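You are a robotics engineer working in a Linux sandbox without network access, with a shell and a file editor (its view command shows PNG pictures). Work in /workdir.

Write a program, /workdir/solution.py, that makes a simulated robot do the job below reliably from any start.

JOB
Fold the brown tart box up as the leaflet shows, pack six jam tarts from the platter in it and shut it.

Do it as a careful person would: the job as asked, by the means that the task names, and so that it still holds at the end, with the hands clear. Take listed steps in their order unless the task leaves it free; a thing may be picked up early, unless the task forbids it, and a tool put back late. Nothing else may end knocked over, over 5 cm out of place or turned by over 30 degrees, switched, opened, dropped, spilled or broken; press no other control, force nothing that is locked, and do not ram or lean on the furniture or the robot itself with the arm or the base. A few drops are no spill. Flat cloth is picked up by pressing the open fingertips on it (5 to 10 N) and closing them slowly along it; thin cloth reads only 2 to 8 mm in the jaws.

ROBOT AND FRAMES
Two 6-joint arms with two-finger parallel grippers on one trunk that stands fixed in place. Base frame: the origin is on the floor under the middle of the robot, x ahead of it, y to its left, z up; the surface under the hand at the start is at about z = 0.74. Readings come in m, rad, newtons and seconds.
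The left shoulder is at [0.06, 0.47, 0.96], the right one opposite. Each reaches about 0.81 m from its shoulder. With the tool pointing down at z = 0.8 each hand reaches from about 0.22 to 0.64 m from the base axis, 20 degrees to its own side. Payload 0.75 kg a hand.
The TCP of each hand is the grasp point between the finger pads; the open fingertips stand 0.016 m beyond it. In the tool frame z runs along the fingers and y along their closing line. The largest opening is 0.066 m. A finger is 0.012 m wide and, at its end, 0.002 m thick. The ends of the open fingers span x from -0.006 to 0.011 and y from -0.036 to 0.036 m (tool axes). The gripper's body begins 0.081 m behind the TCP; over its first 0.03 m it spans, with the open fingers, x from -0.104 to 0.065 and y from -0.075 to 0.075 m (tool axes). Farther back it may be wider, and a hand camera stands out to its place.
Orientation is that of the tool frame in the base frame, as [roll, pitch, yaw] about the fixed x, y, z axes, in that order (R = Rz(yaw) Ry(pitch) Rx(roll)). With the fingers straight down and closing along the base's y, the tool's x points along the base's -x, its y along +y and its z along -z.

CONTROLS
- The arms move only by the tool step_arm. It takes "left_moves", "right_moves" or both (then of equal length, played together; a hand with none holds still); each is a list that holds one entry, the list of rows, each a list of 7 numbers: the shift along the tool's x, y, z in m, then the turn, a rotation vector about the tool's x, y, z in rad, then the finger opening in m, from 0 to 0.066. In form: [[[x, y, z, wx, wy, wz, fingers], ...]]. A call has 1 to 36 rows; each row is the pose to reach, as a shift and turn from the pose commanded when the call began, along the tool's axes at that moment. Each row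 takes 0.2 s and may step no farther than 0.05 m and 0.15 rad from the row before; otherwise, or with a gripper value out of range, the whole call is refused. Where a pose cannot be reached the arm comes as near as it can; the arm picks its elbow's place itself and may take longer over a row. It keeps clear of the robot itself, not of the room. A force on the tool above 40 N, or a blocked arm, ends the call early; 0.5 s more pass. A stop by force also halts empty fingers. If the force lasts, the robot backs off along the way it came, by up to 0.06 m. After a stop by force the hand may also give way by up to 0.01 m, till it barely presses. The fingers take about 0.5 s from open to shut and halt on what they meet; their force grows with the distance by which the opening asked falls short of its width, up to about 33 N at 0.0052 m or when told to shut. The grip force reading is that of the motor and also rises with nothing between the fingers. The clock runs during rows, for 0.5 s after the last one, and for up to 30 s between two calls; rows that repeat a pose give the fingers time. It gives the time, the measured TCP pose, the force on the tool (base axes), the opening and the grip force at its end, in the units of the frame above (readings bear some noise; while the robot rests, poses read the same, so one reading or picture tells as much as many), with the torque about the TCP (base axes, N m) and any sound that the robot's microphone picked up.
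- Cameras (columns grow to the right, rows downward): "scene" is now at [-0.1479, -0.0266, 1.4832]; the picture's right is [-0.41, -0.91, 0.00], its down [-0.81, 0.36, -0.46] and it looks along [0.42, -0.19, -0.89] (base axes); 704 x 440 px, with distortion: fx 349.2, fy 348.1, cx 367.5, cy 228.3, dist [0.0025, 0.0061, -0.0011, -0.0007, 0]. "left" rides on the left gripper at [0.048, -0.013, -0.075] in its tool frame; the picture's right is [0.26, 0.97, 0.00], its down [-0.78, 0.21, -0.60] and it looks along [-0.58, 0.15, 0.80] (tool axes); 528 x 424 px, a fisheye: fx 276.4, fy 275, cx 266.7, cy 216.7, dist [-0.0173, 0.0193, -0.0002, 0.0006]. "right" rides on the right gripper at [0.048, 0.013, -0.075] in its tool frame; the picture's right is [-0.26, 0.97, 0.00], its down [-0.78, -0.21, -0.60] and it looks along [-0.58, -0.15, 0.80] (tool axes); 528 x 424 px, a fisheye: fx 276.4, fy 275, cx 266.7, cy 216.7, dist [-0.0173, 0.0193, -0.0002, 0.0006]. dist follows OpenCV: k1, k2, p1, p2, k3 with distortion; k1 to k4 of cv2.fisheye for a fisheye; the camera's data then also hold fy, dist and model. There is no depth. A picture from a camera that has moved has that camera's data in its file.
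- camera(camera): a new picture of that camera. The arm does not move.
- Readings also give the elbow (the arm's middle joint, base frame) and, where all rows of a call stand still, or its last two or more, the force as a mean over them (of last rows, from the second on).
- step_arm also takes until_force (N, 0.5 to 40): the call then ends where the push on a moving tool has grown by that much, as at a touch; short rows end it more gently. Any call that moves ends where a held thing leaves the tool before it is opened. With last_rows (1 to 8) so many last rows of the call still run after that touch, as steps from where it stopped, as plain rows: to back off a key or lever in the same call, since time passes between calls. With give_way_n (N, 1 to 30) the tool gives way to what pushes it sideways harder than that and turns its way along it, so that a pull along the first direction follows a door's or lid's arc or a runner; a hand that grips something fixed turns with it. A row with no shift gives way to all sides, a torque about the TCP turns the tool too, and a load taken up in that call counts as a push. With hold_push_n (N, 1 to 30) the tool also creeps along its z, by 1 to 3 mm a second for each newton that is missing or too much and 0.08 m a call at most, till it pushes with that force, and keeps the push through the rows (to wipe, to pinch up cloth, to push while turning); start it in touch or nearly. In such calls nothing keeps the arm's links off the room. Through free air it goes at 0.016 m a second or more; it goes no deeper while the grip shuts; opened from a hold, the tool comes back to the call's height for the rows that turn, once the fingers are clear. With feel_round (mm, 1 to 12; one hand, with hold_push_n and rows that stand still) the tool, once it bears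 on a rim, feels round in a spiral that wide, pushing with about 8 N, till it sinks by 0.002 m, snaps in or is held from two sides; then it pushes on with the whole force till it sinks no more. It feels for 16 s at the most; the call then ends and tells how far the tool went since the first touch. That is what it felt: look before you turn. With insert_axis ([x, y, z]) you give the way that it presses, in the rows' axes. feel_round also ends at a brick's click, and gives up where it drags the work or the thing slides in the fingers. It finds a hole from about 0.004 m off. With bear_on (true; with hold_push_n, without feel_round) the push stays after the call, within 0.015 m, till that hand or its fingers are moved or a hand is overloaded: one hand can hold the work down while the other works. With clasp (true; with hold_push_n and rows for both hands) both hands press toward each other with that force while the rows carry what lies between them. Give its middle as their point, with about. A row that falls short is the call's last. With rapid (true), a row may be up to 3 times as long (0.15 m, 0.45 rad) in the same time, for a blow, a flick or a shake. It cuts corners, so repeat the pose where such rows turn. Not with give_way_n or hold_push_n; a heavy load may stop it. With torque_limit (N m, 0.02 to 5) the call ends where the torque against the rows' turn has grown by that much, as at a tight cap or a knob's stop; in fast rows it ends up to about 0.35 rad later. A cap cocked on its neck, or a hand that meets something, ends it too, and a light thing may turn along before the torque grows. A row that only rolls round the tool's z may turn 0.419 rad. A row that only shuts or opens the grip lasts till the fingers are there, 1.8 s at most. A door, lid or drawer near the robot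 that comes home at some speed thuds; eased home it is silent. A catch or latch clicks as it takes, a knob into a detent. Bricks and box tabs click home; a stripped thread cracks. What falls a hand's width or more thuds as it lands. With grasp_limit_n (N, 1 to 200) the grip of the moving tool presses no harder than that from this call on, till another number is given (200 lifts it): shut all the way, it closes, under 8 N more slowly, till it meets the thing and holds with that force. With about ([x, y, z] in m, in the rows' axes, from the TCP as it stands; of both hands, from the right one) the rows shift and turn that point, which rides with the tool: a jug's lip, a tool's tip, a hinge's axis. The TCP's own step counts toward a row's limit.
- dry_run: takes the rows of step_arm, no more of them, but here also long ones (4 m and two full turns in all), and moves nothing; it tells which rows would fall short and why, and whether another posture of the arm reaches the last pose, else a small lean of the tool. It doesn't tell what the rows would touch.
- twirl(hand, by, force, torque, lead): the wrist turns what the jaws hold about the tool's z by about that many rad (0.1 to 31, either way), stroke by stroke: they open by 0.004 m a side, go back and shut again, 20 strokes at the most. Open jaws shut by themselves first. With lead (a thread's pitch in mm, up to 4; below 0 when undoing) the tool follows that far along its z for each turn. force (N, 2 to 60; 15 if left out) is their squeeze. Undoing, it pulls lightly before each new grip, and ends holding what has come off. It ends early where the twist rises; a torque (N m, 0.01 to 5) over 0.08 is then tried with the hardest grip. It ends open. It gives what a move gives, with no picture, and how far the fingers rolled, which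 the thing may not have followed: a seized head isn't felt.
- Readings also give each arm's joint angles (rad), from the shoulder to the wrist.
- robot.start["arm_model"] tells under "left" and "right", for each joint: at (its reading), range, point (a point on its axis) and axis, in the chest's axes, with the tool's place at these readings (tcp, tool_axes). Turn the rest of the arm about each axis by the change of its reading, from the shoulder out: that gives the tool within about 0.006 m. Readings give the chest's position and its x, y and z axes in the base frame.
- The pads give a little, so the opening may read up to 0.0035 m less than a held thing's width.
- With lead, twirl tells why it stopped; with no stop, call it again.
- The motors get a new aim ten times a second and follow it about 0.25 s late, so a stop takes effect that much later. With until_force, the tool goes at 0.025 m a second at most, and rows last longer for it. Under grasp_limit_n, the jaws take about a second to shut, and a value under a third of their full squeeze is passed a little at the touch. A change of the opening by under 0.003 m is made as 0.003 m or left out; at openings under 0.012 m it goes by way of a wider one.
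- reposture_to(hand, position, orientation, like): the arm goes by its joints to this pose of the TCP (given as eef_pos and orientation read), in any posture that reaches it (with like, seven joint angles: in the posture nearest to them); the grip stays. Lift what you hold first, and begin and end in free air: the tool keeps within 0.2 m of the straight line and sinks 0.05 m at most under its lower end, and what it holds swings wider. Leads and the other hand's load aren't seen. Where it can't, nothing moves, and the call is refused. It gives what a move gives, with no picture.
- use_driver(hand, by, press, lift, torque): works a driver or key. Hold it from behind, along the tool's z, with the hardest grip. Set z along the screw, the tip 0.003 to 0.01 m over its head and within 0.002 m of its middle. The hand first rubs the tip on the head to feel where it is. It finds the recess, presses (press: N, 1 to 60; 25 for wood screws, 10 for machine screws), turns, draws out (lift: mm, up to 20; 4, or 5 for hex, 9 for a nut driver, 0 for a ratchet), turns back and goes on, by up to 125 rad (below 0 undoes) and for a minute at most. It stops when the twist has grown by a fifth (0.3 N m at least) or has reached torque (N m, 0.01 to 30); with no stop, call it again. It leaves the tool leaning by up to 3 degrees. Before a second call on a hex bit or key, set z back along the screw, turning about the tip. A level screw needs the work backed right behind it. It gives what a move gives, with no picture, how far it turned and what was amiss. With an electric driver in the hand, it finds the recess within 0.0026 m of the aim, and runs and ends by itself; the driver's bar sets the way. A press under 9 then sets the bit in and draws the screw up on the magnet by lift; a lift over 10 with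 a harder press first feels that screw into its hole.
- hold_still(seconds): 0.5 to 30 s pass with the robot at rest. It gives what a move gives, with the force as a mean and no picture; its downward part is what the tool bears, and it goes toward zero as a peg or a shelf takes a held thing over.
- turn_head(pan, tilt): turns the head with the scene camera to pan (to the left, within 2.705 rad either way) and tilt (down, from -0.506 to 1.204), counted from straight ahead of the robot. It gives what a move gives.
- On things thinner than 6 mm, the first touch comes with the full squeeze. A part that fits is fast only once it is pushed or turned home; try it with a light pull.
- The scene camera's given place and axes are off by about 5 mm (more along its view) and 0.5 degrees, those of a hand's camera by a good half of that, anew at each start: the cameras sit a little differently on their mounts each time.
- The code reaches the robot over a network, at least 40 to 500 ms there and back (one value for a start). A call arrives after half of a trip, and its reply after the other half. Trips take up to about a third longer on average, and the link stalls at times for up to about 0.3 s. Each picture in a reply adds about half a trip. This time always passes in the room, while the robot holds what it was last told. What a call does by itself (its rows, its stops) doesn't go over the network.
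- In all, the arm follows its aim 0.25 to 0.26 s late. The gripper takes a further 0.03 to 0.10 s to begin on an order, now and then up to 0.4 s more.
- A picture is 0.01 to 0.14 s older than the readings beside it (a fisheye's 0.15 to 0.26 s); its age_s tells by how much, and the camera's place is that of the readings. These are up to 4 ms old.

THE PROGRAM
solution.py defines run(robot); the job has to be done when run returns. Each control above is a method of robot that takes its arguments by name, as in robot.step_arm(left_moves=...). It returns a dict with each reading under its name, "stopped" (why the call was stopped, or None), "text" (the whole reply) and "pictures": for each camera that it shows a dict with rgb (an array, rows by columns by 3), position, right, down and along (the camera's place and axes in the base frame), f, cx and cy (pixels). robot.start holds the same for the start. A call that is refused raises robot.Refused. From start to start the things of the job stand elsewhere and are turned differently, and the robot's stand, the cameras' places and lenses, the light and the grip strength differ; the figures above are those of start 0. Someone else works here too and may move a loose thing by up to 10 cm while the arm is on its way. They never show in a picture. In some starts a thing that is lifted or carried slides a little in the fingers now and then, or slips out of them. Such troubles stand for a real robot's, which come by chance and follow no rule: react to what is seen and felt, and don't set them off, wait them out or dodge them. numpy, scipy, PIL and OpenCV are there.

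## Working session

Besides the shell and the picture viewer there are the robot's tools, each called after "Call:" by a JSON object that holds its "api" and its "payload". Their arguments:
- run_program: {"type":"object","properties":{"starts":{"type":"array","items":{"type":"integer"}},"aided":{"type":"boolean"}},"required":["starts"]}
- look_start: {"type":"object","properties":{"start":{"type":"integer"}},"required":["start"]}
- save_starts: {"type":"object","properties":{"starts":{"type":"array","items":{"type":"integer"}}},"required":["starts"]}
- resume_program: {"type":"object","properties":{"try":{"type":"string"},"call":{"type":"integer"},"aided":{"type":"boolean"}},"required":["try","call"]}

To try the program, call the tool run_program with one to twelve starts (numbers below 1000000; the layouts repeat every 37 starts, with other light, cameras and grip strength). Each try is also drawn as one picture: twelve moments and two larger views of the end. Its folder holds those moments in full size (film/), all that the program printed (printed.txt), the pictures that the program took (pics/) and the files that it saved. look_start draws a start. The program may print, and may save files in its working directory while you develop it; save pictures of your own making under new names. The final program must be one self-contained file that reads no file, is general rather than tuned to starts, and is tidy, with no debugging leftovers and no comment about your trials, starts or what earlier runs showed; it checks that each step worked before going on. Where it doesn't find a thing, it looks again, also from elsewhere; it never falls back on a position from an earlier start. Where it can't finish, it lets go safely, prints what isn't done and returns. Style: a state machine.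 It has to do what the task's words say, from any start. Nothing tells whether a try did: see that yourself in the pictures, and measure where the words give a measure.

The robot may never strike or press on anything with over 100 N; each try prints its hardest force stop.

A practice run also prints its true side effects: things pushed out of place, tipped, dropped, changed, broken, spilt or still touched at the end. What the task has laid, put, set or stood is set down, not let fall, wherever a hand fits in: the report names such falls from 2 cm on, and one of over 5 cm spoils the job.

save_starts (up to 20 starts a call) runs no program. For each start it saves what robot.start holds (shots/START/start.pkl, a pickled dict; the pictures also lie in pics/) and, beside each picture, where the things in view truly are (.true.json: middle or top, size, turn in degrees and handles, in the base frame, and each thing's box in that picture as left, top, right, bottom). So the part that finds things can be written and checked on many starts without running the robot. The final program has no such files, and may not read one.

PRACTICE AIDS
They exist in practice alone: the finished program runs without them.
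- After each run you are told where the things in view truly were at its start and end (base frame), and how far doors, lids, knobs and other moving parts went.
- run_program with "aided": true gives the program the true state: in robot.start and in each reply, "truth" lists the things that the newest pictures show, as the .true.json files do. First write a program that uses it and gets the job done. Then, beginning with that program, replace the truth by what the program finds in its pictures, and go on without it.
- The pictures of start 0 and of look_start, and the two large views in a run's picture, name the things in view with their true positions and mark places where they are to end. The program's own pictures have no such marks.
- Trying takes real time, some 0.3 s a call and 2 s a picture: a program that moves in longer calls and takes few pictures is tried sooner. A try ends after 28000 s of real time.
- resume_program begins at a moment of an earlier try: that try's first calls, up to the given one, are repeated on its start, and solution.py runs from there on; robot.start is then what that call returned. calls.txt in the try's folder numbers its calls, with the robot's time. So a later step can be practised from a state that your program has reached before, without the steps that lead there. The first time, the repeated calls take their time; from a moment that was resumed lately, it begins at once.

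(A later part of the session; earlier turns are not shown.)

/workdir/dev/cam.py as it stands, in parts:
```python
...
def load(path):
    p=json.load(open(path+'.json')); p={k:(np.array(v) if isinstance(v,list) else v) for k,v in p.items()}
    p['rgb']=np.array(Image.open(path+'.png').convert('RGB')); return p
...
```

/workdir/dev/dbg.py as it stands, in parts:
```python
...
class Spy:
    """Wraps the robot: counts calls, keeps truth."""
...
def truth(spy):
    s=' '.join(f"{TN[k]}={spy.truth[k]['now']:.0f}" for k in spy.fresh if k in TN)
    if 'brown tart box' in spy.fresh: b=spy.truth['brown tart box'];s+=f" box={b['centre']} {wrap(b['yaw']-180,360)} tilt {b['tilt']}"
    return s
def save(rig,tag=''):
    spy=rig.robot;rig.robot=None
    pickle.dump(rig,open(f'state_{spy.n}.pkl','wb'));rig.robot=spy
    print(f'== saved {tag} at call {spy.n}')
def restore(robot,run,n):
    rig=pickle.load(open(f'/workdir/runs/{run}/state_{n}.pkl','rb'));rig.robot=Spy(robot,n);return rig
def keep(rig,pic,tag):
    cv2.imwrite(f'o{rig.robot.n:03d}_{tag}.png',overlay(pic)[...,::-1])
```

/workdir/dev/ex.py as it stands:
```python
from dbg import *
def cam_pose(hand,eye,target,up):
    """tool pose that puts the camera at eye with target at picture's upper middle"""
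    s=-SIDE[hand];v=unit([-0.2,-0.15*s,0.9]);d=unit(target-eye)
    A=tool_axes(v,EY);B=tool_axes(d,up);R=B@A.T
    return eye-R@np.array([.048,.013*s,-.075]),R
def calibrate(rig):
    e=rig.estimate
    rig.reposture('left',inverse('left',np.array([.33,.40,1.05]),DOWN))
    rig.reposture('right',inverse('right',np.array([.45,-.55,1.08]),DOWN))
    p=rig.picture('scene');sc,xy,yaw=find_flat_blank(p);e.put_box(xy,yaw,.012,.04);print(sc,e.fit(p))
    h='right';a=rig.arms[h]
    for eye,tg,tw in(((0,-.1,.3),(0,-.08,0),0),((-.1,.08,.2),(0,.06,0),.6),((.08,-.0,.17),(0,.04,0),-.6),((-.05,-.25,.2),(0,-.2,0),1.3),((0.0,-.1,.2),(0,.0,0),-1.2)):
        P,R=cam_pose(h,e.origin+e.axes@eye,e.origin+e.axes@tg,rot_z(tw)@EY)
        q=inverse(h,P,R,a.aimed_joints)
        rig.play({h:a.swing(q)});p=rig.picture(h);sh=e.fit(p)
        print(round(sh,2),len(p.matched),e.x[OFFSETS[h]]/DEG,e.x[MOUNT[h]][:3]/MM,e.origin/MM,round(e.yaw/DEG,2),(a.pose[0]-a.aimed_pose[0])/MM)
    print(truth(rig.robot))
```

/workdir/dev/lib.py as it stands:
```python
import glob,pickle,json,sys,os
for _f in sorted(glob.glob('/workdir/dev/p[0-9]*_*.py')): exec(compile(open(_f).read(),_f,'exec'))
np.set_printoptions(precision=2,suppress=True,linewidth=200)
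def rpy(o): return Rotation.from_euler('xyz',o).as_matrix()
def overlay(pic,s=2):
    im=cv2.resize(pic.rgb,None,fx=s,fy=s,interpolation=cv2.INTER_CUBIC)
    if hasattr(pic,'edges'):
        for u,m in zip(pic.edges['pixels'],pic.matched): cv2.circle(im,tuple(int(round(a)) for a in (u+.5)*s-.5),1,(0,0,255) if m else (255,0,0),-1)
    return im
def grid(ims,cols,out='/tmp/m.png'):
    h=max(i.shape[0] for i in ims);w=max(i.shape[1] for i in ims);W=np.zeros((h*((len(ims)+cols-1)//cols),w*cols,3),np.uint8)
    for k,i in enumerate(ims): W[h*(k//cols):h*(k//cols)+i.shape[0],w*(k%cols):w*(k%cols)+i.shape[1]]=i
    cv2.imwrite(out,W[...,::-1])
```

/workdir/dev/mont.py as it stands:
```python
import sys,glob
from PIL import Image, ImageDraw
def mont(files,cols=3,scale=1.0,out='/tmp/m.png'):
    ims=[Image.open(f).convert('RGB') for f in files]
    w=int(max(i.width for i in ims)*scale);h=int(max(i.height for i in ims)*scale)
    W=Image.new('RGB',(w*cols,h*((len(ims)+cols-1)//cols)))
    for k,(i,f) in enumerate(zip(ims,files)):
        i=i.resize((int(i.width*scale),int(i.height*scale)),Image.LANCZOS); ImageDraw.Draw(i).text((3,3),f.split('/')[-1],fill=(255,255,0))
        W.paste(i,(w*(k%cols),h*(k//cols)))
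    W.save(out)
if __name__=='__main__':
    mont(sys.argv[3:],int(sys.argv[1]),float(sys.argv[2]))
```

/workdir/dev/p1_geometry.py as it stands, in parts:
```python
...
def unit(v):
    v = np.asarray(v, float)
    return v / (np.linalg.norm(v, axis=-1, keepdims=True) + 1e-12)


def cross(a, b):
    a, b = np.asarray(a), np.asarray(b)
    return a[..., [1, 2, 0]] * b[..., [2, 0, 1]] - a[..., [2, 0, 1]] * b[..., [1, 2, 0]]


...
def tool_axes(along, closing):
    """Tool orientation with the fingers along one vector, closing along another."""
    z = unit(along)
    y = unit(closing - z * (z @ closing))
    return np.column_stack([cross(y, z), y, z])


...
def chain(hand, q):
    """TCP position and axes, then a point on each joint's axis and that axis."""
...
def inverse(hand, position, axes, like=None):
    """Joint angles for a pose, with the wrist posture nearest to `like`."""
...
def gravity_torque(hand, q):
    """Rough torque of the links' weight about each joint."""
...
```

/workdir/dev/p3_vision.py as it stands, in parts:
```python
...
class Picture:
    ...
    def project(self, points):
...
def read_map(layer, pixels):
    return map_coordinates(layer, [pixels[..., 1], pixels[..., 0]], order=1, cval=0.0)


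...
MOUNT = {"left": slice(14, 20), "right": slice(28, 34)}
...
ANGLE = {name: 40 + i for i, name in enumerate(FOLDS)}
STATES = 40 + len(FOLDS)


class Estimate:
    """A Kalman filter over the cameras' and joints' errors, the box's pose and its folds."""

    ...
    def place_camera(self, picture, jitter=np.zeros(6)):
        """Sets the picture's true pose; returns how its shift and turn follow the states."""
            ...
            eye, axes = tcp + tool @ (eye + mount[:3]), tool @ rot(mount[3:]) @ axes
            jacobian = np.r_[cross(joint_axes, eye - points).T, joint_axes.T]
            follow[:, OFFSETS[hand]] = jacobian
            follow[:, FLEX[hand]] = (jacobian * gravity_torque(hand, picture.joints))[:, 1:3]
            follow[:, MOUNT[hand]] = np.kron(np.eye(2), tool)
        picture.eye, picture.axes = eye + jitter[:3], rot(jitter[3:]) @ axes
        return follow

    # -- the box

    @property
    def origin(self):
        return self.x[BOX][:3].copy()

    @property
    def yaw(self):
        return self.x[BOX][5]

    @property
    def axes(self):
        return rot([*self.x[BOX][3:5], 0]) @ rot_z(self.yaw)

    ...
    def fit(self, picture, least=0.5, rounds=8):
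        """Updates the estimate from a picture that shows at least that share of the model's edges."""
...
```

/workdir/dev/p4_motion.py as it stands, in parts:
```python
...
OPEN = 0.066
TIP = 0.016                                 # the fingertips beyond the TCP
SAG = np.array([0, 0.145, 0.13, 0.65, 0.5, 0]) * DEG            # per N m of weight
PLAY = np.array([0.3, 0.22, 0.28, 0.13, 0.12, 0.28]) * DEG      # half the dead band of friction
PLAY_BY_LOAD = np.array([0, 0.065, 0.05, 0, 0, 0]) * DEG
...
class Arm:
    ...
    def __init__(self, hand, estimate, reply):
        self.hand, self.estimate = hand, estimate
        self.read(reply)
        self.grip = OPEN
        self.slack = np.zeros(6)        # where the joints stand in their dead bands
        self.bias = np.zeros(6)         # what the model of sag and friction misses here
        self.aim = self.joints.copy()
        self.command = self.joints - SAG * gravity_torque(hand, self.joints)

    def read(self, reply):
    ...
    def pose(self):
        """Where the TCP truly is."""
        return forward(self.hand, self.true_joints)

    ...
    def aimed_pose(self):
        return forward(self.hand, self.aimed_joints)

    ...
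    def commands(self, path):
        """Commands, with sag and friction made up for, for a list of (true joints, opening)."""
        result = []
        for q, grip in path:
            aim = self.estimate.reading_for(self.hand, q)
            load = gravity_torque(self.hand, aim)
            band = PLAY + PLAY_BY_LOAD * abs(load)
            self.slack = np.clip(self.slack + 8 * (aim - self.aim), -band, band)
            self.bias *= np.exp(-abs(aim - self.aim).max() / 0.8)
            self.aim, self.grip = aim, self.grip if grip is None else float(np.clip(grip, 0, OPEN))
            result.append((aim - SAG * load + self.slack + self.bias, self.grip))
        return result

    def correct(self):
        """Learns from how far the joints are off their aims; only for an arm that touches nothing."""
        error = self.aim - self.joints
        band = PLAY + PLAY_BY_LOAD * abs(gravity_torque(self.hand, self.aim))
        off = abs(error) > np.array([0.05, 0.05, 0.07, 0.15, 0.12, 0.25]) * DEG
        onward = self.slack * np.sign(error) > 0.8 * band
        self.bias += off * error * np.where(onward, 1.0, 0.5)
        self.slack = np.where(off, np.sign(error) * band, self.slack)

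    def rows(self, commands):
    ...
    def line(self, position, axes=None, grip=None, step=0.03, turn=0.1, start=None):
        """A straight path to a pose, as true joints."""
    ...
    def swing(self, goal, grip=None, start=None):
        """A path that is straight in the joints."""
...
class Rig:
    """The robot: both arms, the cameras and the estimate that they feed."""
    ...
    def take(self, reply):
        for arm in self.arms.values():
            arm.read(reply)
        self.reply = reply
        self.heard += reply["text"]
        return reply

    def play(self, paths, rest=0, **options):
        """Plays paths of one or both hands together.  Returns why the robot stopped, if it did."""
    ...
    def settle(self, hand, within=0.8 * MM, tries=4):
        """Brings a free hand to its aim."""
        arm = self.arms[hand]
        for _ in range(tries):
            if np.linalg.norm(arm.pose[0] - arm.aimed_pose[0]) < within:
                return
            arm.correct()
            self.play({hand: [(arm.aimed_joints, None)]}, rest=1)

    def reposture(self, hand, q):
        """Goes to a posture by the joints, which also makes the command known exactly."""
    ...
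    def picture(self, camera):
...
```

```bash
cd /workdir && python3 - <<'E'
s=open('dev/p3_vision.py').read()
s=s.replace('''STATES = 40 + len(FOLDS)
''','''STATES = 40 + len(FOLDS)
# The outline of a finger's end as the hand's camera sees it: tool x and z, in the plane of its pad.
FINGER_BESIDE_CAMERA = np.array([(19.2, -11.5), (9.3, 16.2), (-1.0, 16.3), (-2.4, 2.8)]) * MM
FINGER_ACROSS = np.array([(14.6, -1.3), (9.3, 16.2), (-1.0, 16.3), (-3.7, 4.1)]) * MM
''')
s=s.replace('''    # -- the box

''','''    def fit_fingers(self, picture, width):
        """Learns how a hand's camera sits from where it sees the fingertips."""
        hand, mount = picture.camera, MOUNT[picture.camera]
        found = 0
        for side, outline in ((-SIDE[hand], FINGER_BESIDE_CAMERA), (SIDE[hand], FINGER_ACROSS)):
            corners = np.insert(outline, 1, side * width / 2, axis=1)

            def seen(error):
                picture.eye, picture.axes = picture.mount[0] + error[:3], rot(error[3:]) @ picture.mount[1]
                return picture.project(corners)

            pixels = seen(self.x[mount])
            along = np.linspace(0.1, 0.9, 9)[:, None]
            points = np.concatenate([a + (b - a) * along for a, b in zip(pixels, pixels[1:])])
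            normals = np.repeat(unit(np.diff(pixels, axis=0))[:, ::-1] * [1, -1], len(along), axis=0)
            normals *= np.sign(((points - (pixels[0] + pixels[3]) / 2) * normals).sum(1))[:, None]
            shift, score = np.zeros(2), 0
            for reach, step, layer, most in ((28, 1, picture.light, 0.7), (1.5, 0.15, np.exp(picture.light), 255)):
                grid = shift + np.array(list(itertools.product(np.arange(-reach, reach + step / 2, step), repeat=2)))
                spots = points + grid[:, None]
                scores = np.clip(read_map(layer, spots + step ** 0.2 * 1.4 * normals)
                                 - read_map(layer, spots - step ** 0.2 * 1.4 * normals), 0, most).mean(1)
                shift, score = grid[scores.argmax()], score or scores.max()
            if score < 0.55:
                continue
            jacobian = np.zeros((2, STATES))
            jacobian[:, mount] = np.column_stack([(seen(self.x[mount] + 1e-5 * e) - pixels)[1:3].mean(0) / 1e-5
                                                  for e in np.eye(6)])
            gain = self.cov @ jacobian.T @ np.linalg.inv(jacobian @ self.cov @ jacobian.T + 0.7 ** 2 * np.eye(2))
            self.x += gain @ shift
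            self.cov -= gain @ jacobian @ self.cov
            found += 1
        self.place_camera(picture)
        return found

    # -- the box

''')
open('dev/p3_vision.py','w').write(s)
s=open('dev/p4_motion.py').read()
s=s.replace('''        self.bias += off * error * np.where(onward, 1.0, 0.5)
''','''        self.bias = np.clip(self.bias + off * error * np.where(onward, 1.0, 0.5), -1.5 * DEG, 1.5 * DEG)
''')
s=s.replace('''            arm.correct()
            self.play({hand: [(arm.aimed_joints, None)]}, rest=1)
''','''            arm.correct()
            if self.play({hand: [(arm.aimed_joints, None)]}, rest=1):
                return
''')
open('dev/p4_motion.py','w').write(s)
s=open('dev/ex.py').read()
s=s.replace("p=rig.picture(h);sh=e.fit(p)","p=rig.picture(h);nf=e.fit_fingers(p,a.width);sh=e.fit(p)").replace("print(round(sh,2),","print(nf,round(sh,2),")
s+='''
def B(e,x,y,z):
    """box frame in mm, z above the table"""
    return e.origin+e.axes@np.array([x,y,z-1.5])*MM
def inB(e,p): return e.axes.T@(p-e.origin)/MM+[0,0,1.5]
def tip(arm,s,pose=None):
    p,R=pose or arm.pose
    return p+R@[.00415,s*arm.width/2,.0162]
def at_tip(point,R,s,w):
    return point-R@[.00415,s*w/2,.0162]
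def state(rig,h,tag=''):
    a=rig.arms[h];e=rig.estimate
    print(rig.robot.n,tag,'tip+',inB(e,tip(a,1)),'tip-',inB(e,tip(a,-1)),'w %.1f'%(a.width/MM),'sq',a.squeeze,'F',e.axes.T@a.force,'err',e.axes.T@(a.pose[0]-a.aimed_pose[0])/MM)
def look(rig,cam='scene'):
    p=rig.picture(cam);print('   ',rig.robot.n,truth(rig.robot));return p
'''
open('dev/ex.py','w').write(s)
E
cat > solution.py <<'E'
import sys;sys.path.insert(0,'/workdir/dev')
from ex import *
def run(robot):
    rig=Rig(Spy(robot));calibrate(rig);save(rig)
    e=rig.estimate;h='right';a=rig.arms[h]
    # far side: finger +1 is outside
    out=e.axes@EX
    best=None
    for s in (1,-1):
        R=tool_axes(-EZ,s*out);q=inverse(h,at_tip(B(e,82,0,40),R,-s,.066),R,a.aimed_joints);print(s,q)
    s=1
    R=rot(e.axes@EY*2.6*DEG)@tool_axes(-EZ,s*out)
    rig.play({h:a.swing(inverse(h,at_tip(B(e,82,0,50),R,-s,.066),R))})
    rig.play({h:a.line(at_tip(B(e,82,0,10),R,-s,.066),R)},rest=1);rig.settle(h);state(rig,h,'above')
    p=look(rig,h);print(e.fit(p));keep(rig,p,'a');state(rig,h,'refit')
    for z in (7,5,4,3,2,1,0,-1):
        rig.play({h:a.line(at_tip(B(e,82,0,z),R,-s,.066),R)},rest=2);state(rig,h,f'z{z}')
    save(rig)
    for w in (62,58,55,52,48,40,30,20):
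        rig.play({h:a.line(at_tip(B(e,82,0,-1),R,-s,w*MM),R,w*MM)},rest=2,grasp_limit_n=6);state(rig,h,f'w{w}');look(rig,h)
E
```

```text
(no output)
```

Call:
{"api": "run_program", "payload": {"starts": [2], "aided": true}}

```text
start 2: the program ran to its end; ended at 68 s after 58 calls; force stops 0; side effects: tart box left side is still touched; picture: runs/011_start2/film.png
truly, at the start (base frame, m): brown tart box middle [0.364, -0.248, 0.741], turned -178.0 degrees; jam tart middle [0.324, 0.174, 0.761], turned 148.0 degrees; brown tart box inside top [0.364, -0.249, 0.743], turned -178.0 degrees; jam tart middle [0.498, 0.214, 0.761], turned 138.0 degrees; jam tart middle [0.432, 0.111, 0.761], turned 108.0 degrees; jam tart middle [0.513, 0.132, 0.761], turned 150.0 degrees; jam tart middle [0.408, 0.195, 0.761], turned 125.0 degrees; jam tart middle [0.341, 0.089, 0.761], turned -176.0 degrees; brown tart box wall top middle [0.358, -0.1, 0.741], turned to 0.0 degrees (shut 90.0, open 0.0); brown tart box front wall middle [0.359, -0.124, 0.741], turned to -0.0 degrees (shut 90.0, open 0.0); brown tart box inner wall middle [0.357, -0.075, 0.741], turned to 0.0 degrees (shut 90.0, open 0.0); brown tart box right front ear middle [0.241, -0.127, 0.741], turned to 0.0 degrees (shut 90.0, open 0.0); brown tart box left front ear middle [0.477, -0.117, 0.741], turned to 0.0 degrees (shut 90.0, open 0.0); brown tart box right side middle [0.246, -0.253, 0.741], turned to 0.0 degrees (shut 90.0, open 0.0); platter middle [0.419, 0.152, 0.745], turned 104.0 degrees; brown tart box left side middle [0.482, -0.243, 0.741], turned to 0.0 degrees (shut 90.0, open 0.0)
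truly, at the end (base frame, m): brown tart box middle [0.328, -0.252, 0.741], turned -174.0 degrees; jam tart middle [0.324, 0.174, 0.761], turned 148.0 degrees; brown tart box inside top [0.328, -0.254, 0.743], turned -174.0 degrees; jam tart middle [0.498, 0.214, 0.761], turned 138.0 degrees; jam tart middle [0.432, 0.111, 0.761], turned 108.0 degrees; jam tart middle [0.513, 0.132, 0.761], turned 150.0 degrees; jam tart middle [0.408, 0.195, 0.761], turned 125.0 degrees; jam tart middle [0.341, 0.089, 0.761], turned -176.0 degrees; brown tart box left side middle [0.446, -0.241, 0.741], turned to -0.0 degrees (shut 90.0, open 0.0); brown tart box left back ear middle [0.457, -0.363, 0.742], turned to 0.1 degrees (shut 90.0, open 0.0); brown tart box left front ear middle [0.434, -0.116, 0.742], turned to 0.0 degrees (shut 90.0, open 0.0); brown tart box back wall middle [0.34, -0.375, 0.741], turned to 0.0 degrees (shut 90.0, open 0.0); brown tart box front wall middle [0.316, -0.129, 0.742], turned to 0.0 degrees (shut 90.0, open 0.0); brown tart box wall top middle [0.314, -0.105, 0.742], turned to 0.0 degrees (shut 90.0, open 0.0); brown tart box inner wall middle [0.312, -0.08, 0.742], turned to 0.0 degrees (shut 90.0, open 0.0); brown tart box left lid wing middle [0.46, -0.485, 0.742], turned to 0.0 degrees (shut 90.0, open 0.0)
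truly, parts that move: brown tart box wall top turns from 90 (shut) to 0 (open) degrees: 0 at the start, 0 to 0 on the way, 0 at the end; brown tart box front wall turns from 90 (shut) to 0 (open) degrees: -0 at the start, -0 to -0 on the way, 0 at the end; brown tart box inner wall turns from 90 (shut) to 0 (open) degrees: 0 at the start, 0 to 0 on the way, 0 at the end; brown tart box right front ear turns from 90 (shut) to 0 (open) degrees: 0 at the start, 0 to 0 on the way, 0 at the end; brown tart box left front ear turns from 90 (shut) to 0 (open) degrees: 0 at the start, 0 to 0 on the way, 0 at the end; brown tart box right side turns from 90 (shut) to 0 (open) degrees: 0 at the start, 0 to 0 on the way, 0 at the end; brown tart box left side turns from 90 (shut) to 0 (open) degrees: 0 at the start, 0 to 0.1 on the way, -0 at the end; brown tart box back wall turns from 90 (shut) to 0 (open) degrees: -0 at the start, -0 to -0 on the way, 0 at the end
19] err [ 0.61 -1.94  1.12]
31 z2 tip+ [148.54  -1.86   1.12] tip- [82.9  -1.82  3.96] w 65.7 sq 0.0 F [-4.11 -1.98  4.42] err [ 0.71 -1.84  2.02]
32 z1 tip+ [148.64  -1.87   1.12] tip- [83.2  -1.82  3.95] w 65.5 sq 0.1 F [-5.96 -2.78  6.84] err [ 0.91 -1.85  3.02]
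33 z0 tip+ [148.69  -1.88   1.12] tip- [83.35 -1.83  3.95] w 65.4 sq 0.1 F [-5.17 -2.47  8.13] err [ 1.01 -1.85  4.02]
34 z-1 tip+ [148.64  -1.91   1.02] tip- [83.41 -1.79  3.84] w 65.3 sq 0.1 F [-5.75 -3.17 10.21] err [ 1.01 -1.85  4.92]
== saved  at call 34
35 w62 tip+ [146.66  -2.     1.51] tip- [84.31 -1.86  3.89] w 62.4 sq 0.3 F [2.68 0.09 3.94] err [ 2.38 -1.99  5.08]
    37 far side=0 far back ear=0 far front ear=0 back=0 front=0 top=-0 inner=-0 near side=0 box=[0.365, -0.247, 0.741] 2.0 tilt 0
38 w58 tip+ [143.87  -2.04   1.7 ] tip- [85.72 -1.75  3.91] w 58.2 sq 0.0 F [3.7  0.82 1.65] err [ 3.68 -1.96  5.1 ]
    40 far side=0 far back ear=0 far front ear=0 back=0 front=0 top=-0 inner=-0 near side=0 box=[0.365, -0.247, 0.741] 2.0 tilt 0
41 w55 tip+ [141.34  -1.85   2.13] tip- [86.37 -1.49  3.99] w 55.0 sq 0.1 F [4.94 0.5  2.51] err [ 4.16 -1.79  5.27]
    43 far side=0 far back ear=0 far front ear=0 back=0 front=0 top=-0 inner=-0 near side=0 box=[0.365, -0.247, 0.741] 2.0 tilt 0
44 w52 tip+ [138.6   -1.55   2.22] tip- [86.33 -1.21  3.94] w 52.3 sq 1.1 F [5.44 1.01 2.02] err [ 4.26 -1.52  5.22]
    46 far side=0 far back ear=0 far front ear=0 back=0 front=0 top=-0 inner=-0 near side=0 box=[0.363, -0.247, 0.741] 3.0 tilt 0
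47 w48 tip+ [134.85  -1.72   2.47] tip- [86.77 -1.27  3.96] w 48.1 sq 1.0 F [5.35 1.11 1.96] err [ 4.56 -1.61  5.27]
    49 far side=0 far back ear=0 far front ear=0 back=0 front=0 top=-0 inner=0 near side=0 box=[0.359, -0.248, 0.741] 3.0 tilt 0
50 w40 tip+ [125.02  -0.57   2.94] tip- [85.05 -0.49  4.39] w 40.0 sq 0.2 F [ 2.79  1.17 -0.16] err [ 2.89 -0.58  5.55]
    52 far side=0 far back ear=0 far front ear=-0 back=-0 front=0 top=-0 inner=0 far wing=0 box=[0.349, -0.249, 0.742] 4.0 tilt 0
53 w30 tip+ [116.75  -1.12   2.9 ] tip- [85.17 -0.86  3.94] w 31.6 sq 0.9 F [4.8  1.08 1.44] err [ 3.73 -1.09  5.07]
    55 far side=-0 far back ear=0 far front ear=0 back=0 front=0 top=0 inner=0 far wing=0 box=[0.341, -0.251, 0.742] 4.0 tilt 0
56 w20 tip+ [105.26  -0.87   3.05] tip- [82.88 -0.69  3.91] w 22.4 sq 0.1 F [3.29 0.96 0.53] err [ 1.93 -0.83  4.91]
    58 far side=-0 far back ear=0 far front ear=0 back=0 front=0 top=0 inner=0 far wing=0 box=[0.328, -0.252, 0.741] 6.0 tilt 0
```

```bash
cd /workdir && head -22 runs/011_start2/printed.txt; ls runs/011_start2/pics/*png | tr '\n' ' '; cd runs/011_start2; python3 ../../dev/mont.py 3 1.0 $(ls pics/*right.png | tail -9)
```

```text
0.9618625640869141 0.8587570621468926
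2 0.96 312 [ 1.7   0.06  0.   -2.98 -2.67 -2.8 ] [-3.75  1.28  3.4 ] [ 371.53 -244.03  741.5 ] 2.55 [ 0.26  1.65 -2.05]
2 0.99 264 [ 1.34 -0.35  0.52 -2.72 -2.9  -2.88] [-4.32  1.1   3.49] [ 370.25 -246.02  741.51] 2.51 [-2.91  0.28 -1.1 ]
2 0.99 275 [ 1.7   0.19 -0.53 -3.34 -1.96 -2.41] [-2.95 -0.16  4.08] [ 372.57 -244.72  741.51] 2.63 [-0.01 -0.82 -0.53]
2 1.0 306 [ 1.52 -0.35  0.13 -3.18 -2.28 -2.56] [-3.64  0.12  3.98] [ 371.87 -246.9   741.52] 2.59 [-0.77  0.97  0.59]
2 0.93 267 [ 1.49 -0.22  0.06 -3.24 -2.35 -2.63] [-3.42  0.02  4.01] [ 372.35 -246.87  741.52] 2.6 [ 1.52 -0.81  0.62]
back=-0 far back ear=0 near back ear=0 far side=0 lid=0 near side=0 far wing=0 near wing=0 box=[0.364, -0.248, 0.741] 2.0 tilt 0
== saved  at call 18
1 [0.48 0.66 1.49 0.   0.99 2.01]
-1 [ 0.5   0.67  1.47  0.    1.   -1.12]
24 above tip+ [146.05  -1.99   4.66] tip- [80.13 -1.72  7.94] w 66.0 sq 0.1 F [0.32 0.39 1.5 ] err [-1.83 -1.88 -2.27]
    26 far side=0 far back ear=0 far front ear=0 back=-0 front=-0 top=0 inner=0 near side=0 box=[0.364, -0.248, 0.741] 2.0 tilt 0
0.9914893617021276
26 refit tip+ [145.58  -2.33   4.44] tip- [79.67 -2.09  7.73] w 66.0 sq 0.1 F [0.54 0.66 1.17] err [-1.94 -2.08 -2.57]
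27 z7 tip+ [147.3   -2.61   2.9 ] tip- [81.38 -2.55  6.08] w 66.0 sq 0.0 F [-3.29 -0.99  0.96] err [-0.59 -2.57 -1.02]
28 z5 tip+ [148.37  -1.99   2.43] tip- [82.43 -1.94  5.41] w 66.0 sq 0.1 F [-2.64 -0.95  1.16] err [ 0.42 -1.96  0.41]
29 z4 tip+ [148.4   -1.98   1.12] tip- [82.57 -1.93  4.1 ] w 65.9 sq 0.0 F [-2.74 -1.19  1.91] err [ 0.51 -1.96  0.1 ]
30 z3 tip+ [148.44  -1.96   1.22] tip- [82.8  -1.91  4.06] w 65.7 sq 0.0 F [-3.58 -1.8   3.19] err [ 0.61 -1.94  1.12]
31 z2 tip+ [148.54  -1.86   1.12] tip- [82.9  -1.82  3.96] w 65.7 sq 0.0 F [-4.11 -1.98  4.42] err [ 0.71 -1.84  2.02]
32 z1 tip+ [148.64  -1.87   1.12] tip- [83.2  -1.82  3.95] w 65.5 sq 0.1 F [-5.96 -2.78  6.84] err [ 0.91 -1.85  3.02]
33 z0 tip+ [148.69  -1.88   1.12] tip- [83.35 -1.83  3.95] w 65.4 sq 0.1 F [-5.17 -2.47  8.13] err [ 1.01 -1.85  4.02]
34 z-1 tip+ [148.64  -1.91   1.02] tip- [83.41 -1.79  3.84] w 65.3 sq 0.1 F [-5.75 -3.17 10.21] err [ 1.01 -1.85  4.92]
runs/011_start2/pics/000_left.png runs/011_start2/pics/000_right.png runs/011_start2/pics/000_scene.png runs/011_start2/pics/003_scene.png runs/011_start2/pics/005_right.png runs/011_start2/pics/009_right.png runs/011_start2/pics/012_right.png runs/011_start2/pics/016_right.png runs/011_start2/pics/021_right.png runs/011_start2/pics/030_right.png runs/011_start2/pics/043_right.png runs/011_start2/pics/047_right.png runs/011_start2/pics/050_right.png runs/011_start2/pics/054_right.png runs/011_start2/pics/057_right.png runs/011_start2/pics/061_right.png runs/011_start2/pics/064_right.png runs/011_start2/pics/068_right.png 
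```

View /tmp/m.png

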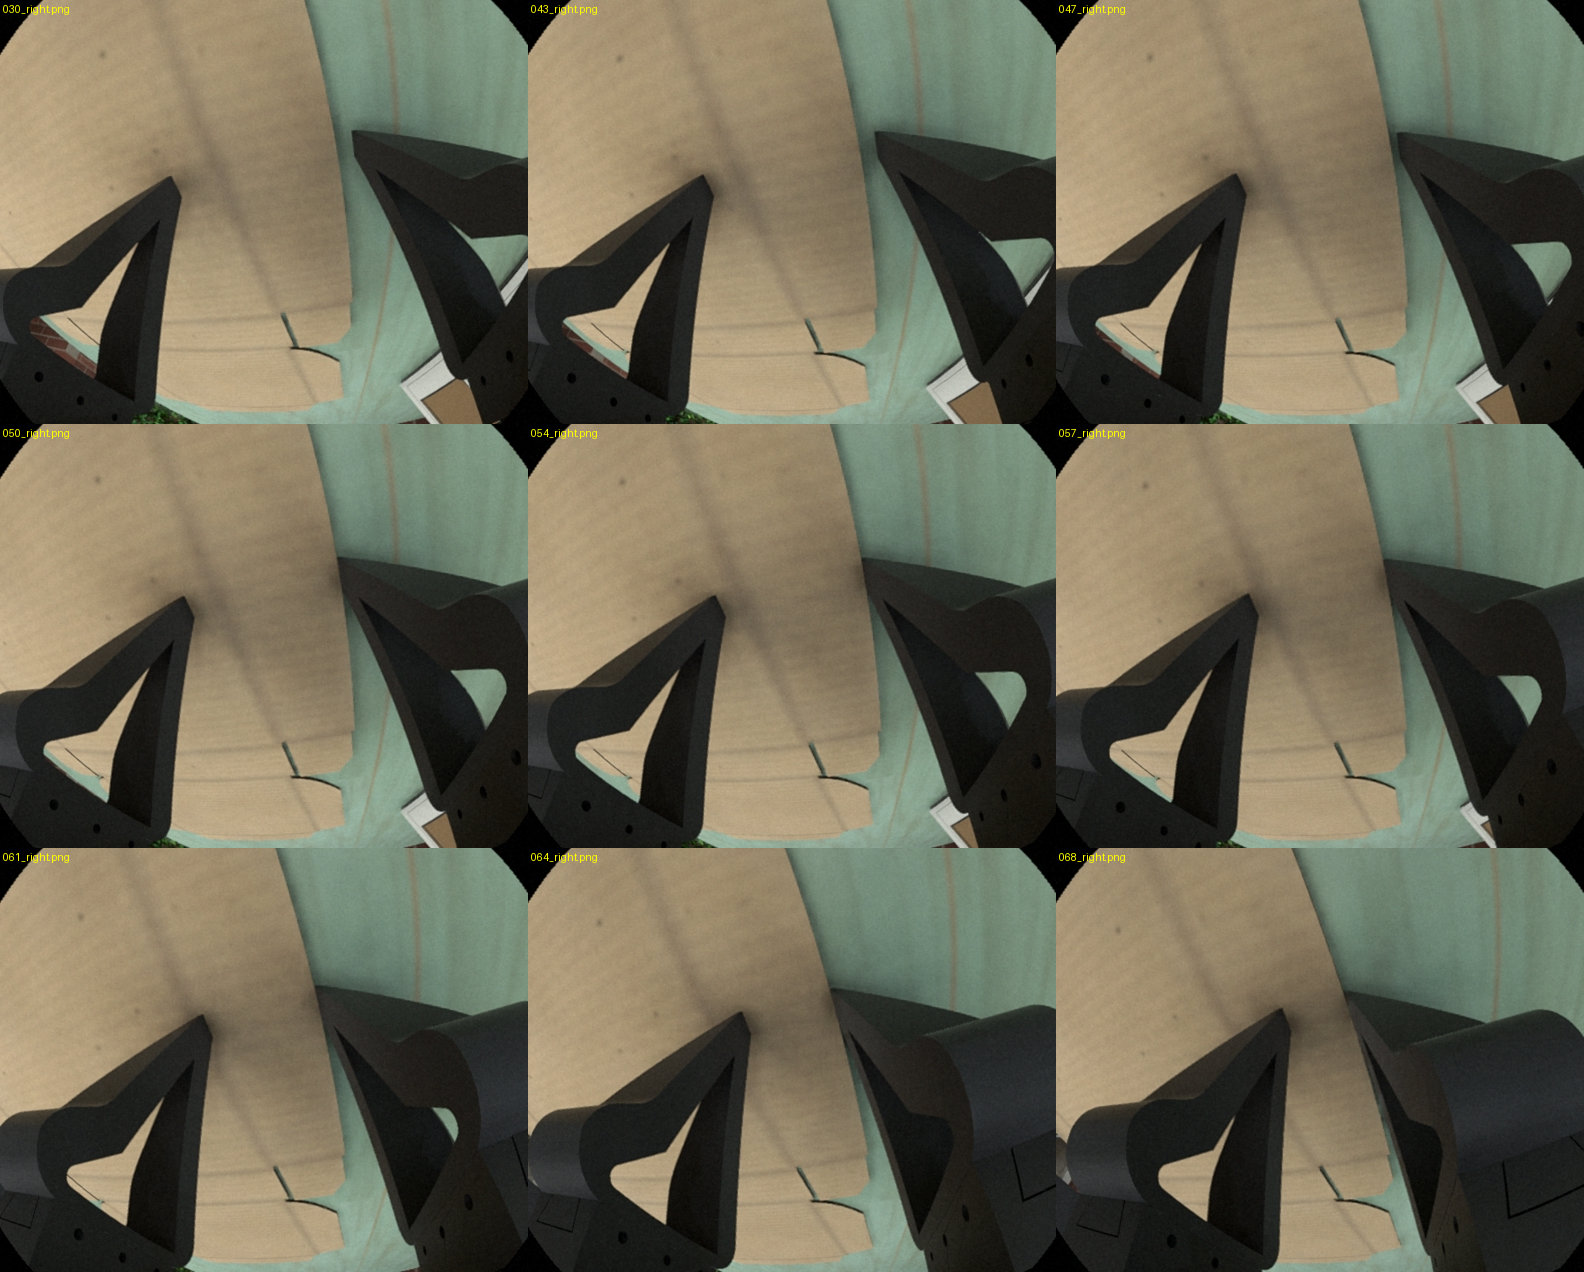

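```bash
cd /workdir && cat > solution.py <<'E'
import sys;sys.path.insert(0,'/workdir/dev')
from ex import *
def run(robot):
    rig=restore(robot,'011_start2',34)
    e=rig.estimate;h='right';a=rig.arms[h]
    out=e.axes@EX;s=1
    def R_(roll): return rot(-e.axes@EY*roll*DEG)@tool_axes(-EZ,s*out)
    def go(roll,w,z=-8,**k):
        R=R_(roll);rig.play({h:a.line(at_tip(B(e,82,0,z),R,-s,w*MM),R,w*MM,step=.003,turn=.03)},rest=2,**k);state(rig,h,f'r{roll} w{w}');look(rig,h)
    go(-2.6,66);go(-2.6,60);go(-2.6,54,grasp_limit_n=8);go(0,53);go(3,52);go(6,51);go(12,49);go(20,46)
E
```

```text
(no output)
```

Call:
{"api": "resume_program", "payload": {"try": "011_start2", "call": 34, "aided": true}}

```text
start 2: the program ran to its end; ended at 71 s after 24 calls; force stops 0; side effects: tart box is still touched; picture: runs/012_start2/film.png
truly, at the start (base frame, m): brown tart box middle [0.364, -0.248, 0.741], turned -178.0 degrees; jam tart middle [0.324, 0.174, 0.761], turned 148.0 degrees; brown tart box inside top [0.364, -0.249, 0.743], turned -178.0 degrees; jam tart middle [0.498, 0.214, 0.761], turned 138.0 degrees; jam tart middle [0.432, 0.111, 0.761], turned 108.0 degrees; jam tart middle [0.513, 0.132, 0.761], turned 150.0 degrees; jam tart middle [0.408, 0.195, 0.761], turned 125.0 degrees; jam tart middle [0.341, 0.089, 0.761], turned -176.0 degrees; brown tart box wall top middle [0.358, -0.1, 0.741], turned to 0.0 degrees (shut 90.0, open 0.0); brown tart box front wall middle [0.359, -0.124, 0.741], turned to -0.0 degrees (shut 90.0, open 0.0); brown tart box inner wall middle [0.357, -0.075, 0.741], turned to 0.0 degrees (shut 90.0, open 0.0); brown tart box right front ear middle [0.241, -0.127, 0.741], turned to 0.0 degrees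 (shut 90.0, open 0.0); brown tart box left front ear middle [0.477, -0.117, 0.741], turned to 0.0 degrees (shut 90.0, open 0.0); brown tart box right side middle [0.246, -0.253, 0.741], turned to 0.0 degrees (shut 90.0, open 0.0); platter middle [0.419, 0.152, 0.745], turned 104.0 degrees; brown tart box left side middle [0.482, -0.243, 0.741], turned to 0.0 degrees (shut 90.0, open 0.0)
truly, at the end (base frame, m): brown tart box middle [0.367, -0.246, 0.741], turned -178.0 degrees; jam tart middle [0.324, 0.174, 0.761], turned 148.0 degrees; brown tart box inside top [0.367, -0.248, 0.743], turned -178.0 degrees; jam tart middle [0.498, 0.214, 0.761], turned 138.0 degrees; jam tart middle [0.432, 0.111, 0.761], turned 108.0 degrees; jam tart middle [0.513, 0.132, 0.761], turned 150.0 degrees; jam tart middle [0.408, 0.195, 0.761], turned 125.0 degrees; jam tart middle [0.341, 0.089, 0.761], turned -176.0 degrees; brown tart box left side middle [0.485, -0.241, 0.742], turned to 0.5 degrees (shut 90.0, open 0.0); brown tart box left back ear middle [0.49, -0.364, 0.742], turned to 0.0 degrees (shut 90.0, open 0.0); brown tart box left front ear middle [0.48, -0.116, 0.742], turned to 0.0 degrees (shut 90.0, open 0.0); brown tart box back wall middle [0.372, -0.369, 0.742], turned to 0.0 degrees (shut 90.0, open 0.0); brown tart box front wall middle [0.362, -0.123, 0.742], turned to 0.0 degrees (shut 90.0, open 0.0); brown tart box wall top middle [0.361, -0.098, 0.742], turned to -0.0 degrees (shut 90.0, open 0.0); brown tart box inner wall middle [0.36, -0.074, 0.742], turned to -0.0 degrees (shut 90.0, open 0.0); brown tart box right side middle [0.249, -0.251, 0.742], turned to 0.0 degrees (shut 90.0, open 0.0)
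truly, parts that move: brown tart box wall top turns from 90 (shut) to 0 (open) degrees: 0 at the start, 0 to 0 on the way, -0 at the end; brown tart box front wall turns from 90 (shut) to 0 (open) degrees: -0 at the start, -0 to -0 on the way, 0 at the end; brown tart box inner wall turns from 90 (shut) to 0 (open) degrees: 0 at the start, 0 to 0 on the way, -0 at the end; brown tart box right front ear turns from 90 (shut) to 0 (open) degrees: 0 at the start, 0 to 0 on the way, 0 at the end; brown tart box left front ear turns from 90 (shut) to 0 (open) degrees: 0 at the start, 0 to 0.1 on the way, 0 at the end; brown tart box right side turns from 90 (shut) to 0 (open) degrees: 0 at the start, 0 to 0 on the way, 0 at the end; brown tart box left side turns from 90 (shut) to 0 (open) degrees: 0 at the start, 0 to 0.5 on the way, 0.5 at the end; brown tart box back wall turns from 90 (shut) to 0 (open) degrees: -0 at the start, -0 to -0 on the way, 0 at the end
35 r-2.6 w66 tip+ [149.05  -1.95   1.12] tip- [83.41 -1.77  3.95] w 65.7 sq 0.0 F [-9.52 -5.8  19.09] err [ 1.21 -1.86 12.02]
    37 far side=0 far back ear=0 far front ear=0 back=0 front=0 top=-0 inner=-0 near side=-0 box=[0.364, -0.248, 0.741] 2.0 tilt 0
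38 r-2.6 w60 tip+ [145.92  -1.64   1.95] tip- [85.45 -1.59  3.83] w 60.5 sq 1.9 F [-0.19 -1.36 11.07] err [ 3.47 -1.72 12.22]
    40 far side=0 far back ear=0 far front ear=0 back=0 front=0 top=-0 inner=-0 near side=0 box=[0.366, -0.247, 0.741] 2.0 tilt 0
41 r-2.6 w54 tip+ [142.25  -1.57   2.45] tip- [86.67 -1.34  3.88] w 55.6 sq 2.2 F [ 1.74 -1.41  9.84] err [ 5.14 -1.63 12.34]
    43 far side=0 far back ear=0 far front ear=0 back=0 front=0 top=-0 inner=-0 near side=0 box=[0.367, -0.247, 0.741] 2.0 tilt 0
44 r0 w53 tip+ [140.62  -1.42   5.29] tip- [88.14 -1.02  3.98] w 52.5 sq 0.0 F [ 1.42 -0.47  9.25] err [ 5.44 -1.36 12.58]
    46 far side=0 far back ear=0 far front ear=0 back=0 front=0 top=-0 inner=-0 near side=0 box=[0.366, -0.247, 0.741] 2.0 tilt 0
47 r3 w52 tip+ [140.73  -1.44   8.07] tip- [88.27 -1.01  4.16] w 52.6 sq 0.1 F [ 1.62 -0.93  9.39] err [ 6.14 -1.34 12.69]
    49 far side=0 far back ear=0 far front ear=0 back=0 front=0 top=-0 inner=-0 near side=-0 box=[0.366, -0.247, 0.741] 2.0 tilt 0
50 r6 w51 tip+ [140.51  -0.98  11.09] tip- [88.45 -0.85  4.31] w 52.5 sq 0.0 F [ 2.31 -0.42  8.54] err [ 6.71 -1.04 12.94]
    52 far side=0 far back ear=0 far front ear=0 back=0 front=0 top=-0 inner=-0 near side=-0 box=[0.366, -0.247, 0.741] 2.0 tilt 0
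53 r12 w49 tip+ [136.84  -1.39  15.84] tip- [89.06 -1.08  4.54] w 49.1 sq 0.0 F [ 1.14 -1.43  9.74] err [ 6.61 -1.4  12.95]
    55 far side=0 far back ear=0 far front ear=0 back=0 front=0 top=-0 inner=-0 near side=-0 box=[0.367, -0.246, 0.741] 2.0 tilt 0
56 r20 w46 tip+ [132.3   -1.25  21.65] tip- [89.9  -0.71  4.86] w 45.6 sq 0.0 F [ 1.13 -2.15  9.8 ] err [ 7.02 -1.09 13.17]
    58 far side=0 far back ear=0 far front ear=0 back=0 front=0 top=-0 inner=-0 near side=0 box=[0.367, -0.246, 0.741] 2.0 tilt 0
```

```bash
cd /workdir && cat > solution.py <<'E'
import sys;sys.path.insert(0,'/workdir/dev')
from ex import *
def run(robot):
    rig=restore(robot,'011_start2',34)
    e=rig.estimate;h='right';a=rig.arms[h]
    q0=a.command.copy();log=[]
    J=lambda q:(lambda c:np.r_[cross(c[3],c[0]-c[2]).T,c[3].T])(chain(h,q))
    base=q0+np.array([0,.8,.5,0,0,0])*DEG
    rng=np.random.default_rng(0)
    for k in range(40):
        q=base+rng.uniform(-1,1,6)*np.array([1.2,.4,.6,1.2,1.2,2.5])*DEG
        r=rig.take(rig.robot.step_arm(right_moves=a.rows([(q,.066)]*4)))
        if r['stopped']: break
        tau=J(a.joints).T@np.r_[a.force,r['right_torque']]
        log.append(np.r_[q-a.joints+SAG*gravity_torque(h,a.joints),tau,a.force])
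    L=np.array(log);pickle.dump(L,open('log.pkl','wb'))
    for j in range(6):
        A=np.c_[L[:,6+j],np.ones(len(L))];c=np.linalg.lstsq(A,L[:,j]/DEG,rcond=None)[0]
        print(j,'deg/Nm %.3f offset %.3f'%tuple(c),'res',np.std(A@c-L[:,j]/DEG).round(3),'range',L[:,j].min()/DEG,L[:,j].max()/DEG)
    print(L[:,12:].mean(0))
E
```

```text
(no output)
```

Call:
{"api": "resume_program", "payload": {"try": "011_start2", "call": 34, "aided": true}}

```text
start 2: the program ran to its end; ended at 104 s after 40 calls; force stops 0; side effects: tart box is still touched; picture: runs/013_start2/film.png
truly, at the start (base frame, m): brown tart box middle [0.364, -0.248, 0.741], turned -178.0 degrees; jam tart middle [0.324, 0.174, 0.761], turned 148.0 degrees; brown tart box inside top [0.364, -0.249, 0.743], turned -178.0 degrees; jam tart middle [0.498, 0.214, 0.761], turned 138.0 degrees; jam tart middle [0.432, 0.111, 0.761], turned 108.0 degrees; jam tart middle [0.513, 0.132, 0.761], turned 150.0 degrees; jam tart middle [0.408, 0.195, 0.761], turned 125.0 degrees; jam tart middle [0.341, 0.089, 0.761], turned -176.0 degrees; brown tart box wall top middle [0.358, -0.1, 0.741], turned to 0.0 degrees (shut 90.0, open 0.0); brown tart box front wall middle [0.359, -0.124, 0.741], turned to -0.0 degrees (shut 90.0, open 0.0); brown tart box inner wall middle [0.357, -0.075, 0.741], turned to 0.0 degrees (shut 90.0, open 0.0); brown tart box right front ear middle [0.241, -0.127, 0.741], turned to 0.0 degrees (shut 90.0, open 0.0); brown tart box left front ear middle [0.477, -0.117, 0.741], turned to 0.0 degrees (shut 90.0, open 0.0); brown tart box right side middle [0.246, -0.253, 0.741], turned to 0.0 degrees (shut 90.0, open 0.0); platter middle [0.419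, 0.152, 0.745], turned 104.0 degrees; brown tart box left side middle [0.482, -0.243, 0.741], turned to 0.0 degrees (shut 90.0, open 0.0)
truly, at the end (base frame, m): brown tart box middle [0.366, -0.245, 0.741], turned -178.0 degrees; jam tart middle [0.324, 0.174, 0.761], turned 148.0 degrees; brown tart box inside top [0.366, -0.247, 0.743], turned -178.0 degrees; jam tart middle [0.498, 0.214, 0.761], turned 138.0 degrees; jam tart middle [0.432, 0.111, 0.761], turned 108.0 degrees; jam tart middle [0.513, 0.132, 0.761], turned 150.0 degrees; jam tart middle [0.408, 0.195, 0.761], turned 125.0 degrees; jam tart middle [0.341, 0.089, 0.761], turned -176.0 degrees; brown tart box left side middle [0.484, -0.24, 0.742], turned to 0.0 degrees (shut 90.0, open 0.0); brown tart box left back ear middle [0.488, -0.362, 0.742], turned to 0.0 degrees (shut 90.0, open 0.0); brown tart box left front ear middle [0.478, -0.115, 0.742], turned to 0.0 degrees (shut 90.0, open 0.0); brown tart box back wall middle [0.371, -0.368, 0.742], turned to 0.0 degrees (shut 90.0, open 0.0); brown tart box front wall middle [0.361, -0.122, 0.742], turned to 0.0 degrees (shut 90.0, open 0.0); brown tart box wall top middle [0.359, -0.097, 0.742], turned to -0.0 degrees (shut 90.0, open 0.0); brown tart box inner wall middle [0.358, -0.072, 0.742], turned to -0.0 degrees (shut 90.0, open 0.0); brown tart box left lid wing middle [0.484, -0.484, 0.742], turned to 0.0 degrees (shut 90.0, open 0.0)
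truly, parts that move: brown tart box wall top turns from 90 (shut) to 0 (open) degrees: 0 at the start, 0 to 0 on the way, -0 at the end; brown tart box front wall turns from 90 (shut) to 0 (open) degrees: -0 at the start, -0 to -0 on the way, 0 at the end; brown tart box inner wall turns from 90 (shut) to 0 (open) degrees: 0 at the start, 0 to 0 on the way, -0 at the end; brown tart box right front ear turns from 90 (shut) to 0 (open) degrees: 0 at the start, 0 to 0 on the way, 0 at the end; brown tart box left front ear turns from 90 (shut) to 0 (open) degrees: 0 at the start, 0 to 0 on the way, 0 at the end; brown tart box right side turns from 90 (shut) to 0 (open) degrees: 0 at the start, 0 to 0 on the way, -0 at the end; brown tart box left side turns from 90 (shut) to 0 (open) degrees: 0 at the start, 0 to 0 on the way, 0 at the end; brown tart box left back ear turns from 90 (shut) to 0 (open) degrees: 0 at the start, 0 to 0 on the way, 0 at the end
0 deg/Nm -0.727 offset 0.037 res 0.294 range -0.8609632468633932 1.3616210778404614
1 deg/Nm -0.167 offset 0.775 res 0.181 range 1.6259147658310815 2.641922235997424
2 deg/Nm -0.233 offset -0.045 res 0.252 range -0.26356330311644344 1.230724437994356
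3 deg/Nm -0.905 offset 0.063 res 0.192 range -1.451587946901524 0.879808503420203
4 deg/Nm -0.566 offset 0.242 res 0.276 range -1.3858523038577586 0.7631269800927101
5 deg/Nm -2.864 offset -0.001 res 0.245 range -1.2013654490165675 1.1661572891182206
[-2.35 -2.16 18.28]
```

```bash
cd /workdir && cat > /tmp/a.py <<'E'
import sys;sys.path.insert(0,'/workdir/dev')
from lib import *
L=pickle.load(open('runs/013_start2/log.pkl','rb'))
for j in range(6):
    A=np.c_[L[:,j]/DEG,np.ones(len(L))];c=np.linalg.lstsq(A,L[:,6+j],rcond=None)[0]
    print(j,'deg/Nm %.3f'%(1/c[0]),c[1],'res Nm',np.std(A@c-L[:,6+j]).round(3))
A=np.c_[L[:,:6]/DEG,np.ones(len(L))];c=np.linalg.lstsq(A,L[:,6:12],rcond=None)[0];print(c.T,np.std(A@c-L[:,6:12],0))
print(np.c_[L[:14,:6]/DEG,L[:14,6:12]])
E
python3 /tmp/a.py
```

```text
0 deg/Nm -0.899 -0.030761745117942437 res Nm 0.364
1 deg/Nm -0.352 -1.94909103514426 res Nm 0.745
2 deg/Nm -0.416 -1.339006193554822 res Nm 0.809
3 deg/Nm -1.159 0.07303711364004549 res Nm 0.187
4 deg/Nm -0.814 0.6339010633110318 res Nm 0.406
5 deg/Nm -3.657 -0.007218231472634094 res Nm 0.076
[[-0.89 -0.14 -0.07 -0.83  0.04  0.06  0.22]
 [-0.06 -2.96 -1.71  0.01  0.62  0.   -0.41]
 [-0.14 -1.59 -2.    0.38 -0.91 -0.06  1.46]
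 [-0.24  0.1   0.12 -0.66  0.02 -0.11 -0.11]
 [-0.01  0.12 -0.73 -0.02 -1.05  0.1   0.88]
 [ 0.03 -0.    0.01 -0.07 -0.01 -0.27 -0.02]] [0.2  0.41 0.43 0.1  0.3  0.07]
[[ 0.03  1.78  0.18 -0.34 -0.4   0.47  0.32 -5.86 -1.04  0.09  1.22 -0.06]
 [ 0.68  2.19  0.78  0.42 -0.5  -0.49 -1.27 -9.49 -2.51 -0.39  1.33  0.24]
 [ 0.72  1.74  0.72 -0.08 -0.08  0.36 -0.63 -7.22 -2.91 -0.2   0.32 -0.05]
 [-0.65  2.   -0.04 -0.24 -0.56  0.58  0.7  -6.72 -0.98  0.22  1.89 -0.23]
 [ 0.39  2.05  0.98  0.88 -0.37  0.01 -1.15 -8.41 -3.32 -0.52  0.45 -0.01]
 [ 0.65  2.01  0.02  0.18 -0.7  -0.93 -0.98 -6.74 -0.78 -0.22  1.67  0.3 ]
 [ 0.06  2.47  0.87 -0.29 -0.54 -0.4   0.15 -9.54 -3.56  0.51  1.14  0.13]
 [ 0.47  1.99  0.29  0.35 -1.21 -0.09 -0.82 -6.73 -0.72 -0.34  1.84  0.14]
 [-0.86  2.38  0.81 -0.5   0.   -0.23  1.35 -8.24 -3.5   0.6   0.21  0.01]
 [-0.09  1.93  0.17  0.4  -1.11  0.02 -0.13 -7.21 -1.43 -0.12  1.58  0.01]
 [-0.01  1.97 -0.26 -0.09 -0.7   0.61  0.22 -6.12 -0.66  0.23  2.26 -0.19]
 [-0.6   2.4   0.44 -0.77 -0.48  0.44  0.9  -8.25 -2.51  0.69  1.61 -0.15]
 [ 0.01  2.54  0.34  0.02 -0.25  0.41 -0.42 -8.76 -3.64  0.18  1.13 -0.19]
 [ 1.25  2.17  0.62  0.11 -0.44 -0.17 -1.3  -8.58 -3.75 -0.1   0.94 -0.13]]
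```

```bash
cd /workdir && python3 - <<'E'
s=open('dev/p4_motion.py').read()
s=s.replace('''PLAY = np''','''GIVE = np.array([0.6, 0.145, 0.13, 0.65, 0.5, 2.5]) * DEG       # per N m of load
PLAY = np''',1)
s=s.replace('''        self.grip = OPEN
''','''        self.grip = OPEN
        self.push = np.zeros(3)         # the force that the fingertips are to press with
''',1)
s=s.replace('''            result.append((aim - SAG * load + self.slack + self.bias, self.grip))
''','''            tcp, tool, points, joint_axes = chain(self.hand, q)
            effort = cross(joint_axes, tcp + TIP * tool[:, 2] - points) @ self.push
            result.append((aim - SAG * load + GIVE * effort + self.slack + self.bias, self.grip))
''')
open('dev/p4_motion.py','w').write(s)
E
cat > solution.py <<'E'
import sys;sys.path.insert(0,'/workdir/dev')
from ex import *
def run(robot):
    rig=restore(robot,'011_start2',34)
    e=rig.estimate;h='right';a=rig.arms[h];a.push=np.zeros(3)
    out=e.axes@EX;s=1
    def R_(roll): return rot(-e.axes@EY*roll*DEG)@tool_axes(-EZ,s*out)
    def go(roll,w,g=None,z=3.5,x=83,**k):
        R=R_(roll);rig.play({h:a.line(at_tip(B(e,x,0,z),R,-s,w*MM),R,(w if g is None else g)*MM,step=.003,turn=.03)},rest=3,**k);state(rig,h,f'r{roll} w{w}');look(rig,h)
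    go(-3.3,66,z=10);a.bias[:]=0
    go(-3.3,60,z=10)
    a.push=-10*EZ
    go(-3.3,60);go(-3.3,57,0,grasp_limit_n=5);go(0,57,0);go(3,57,0);go(8,57,0);go(16,56,0);go(30,54,0);a.push*=0;go(30,60,60)
E
```

```text
(no output)
```

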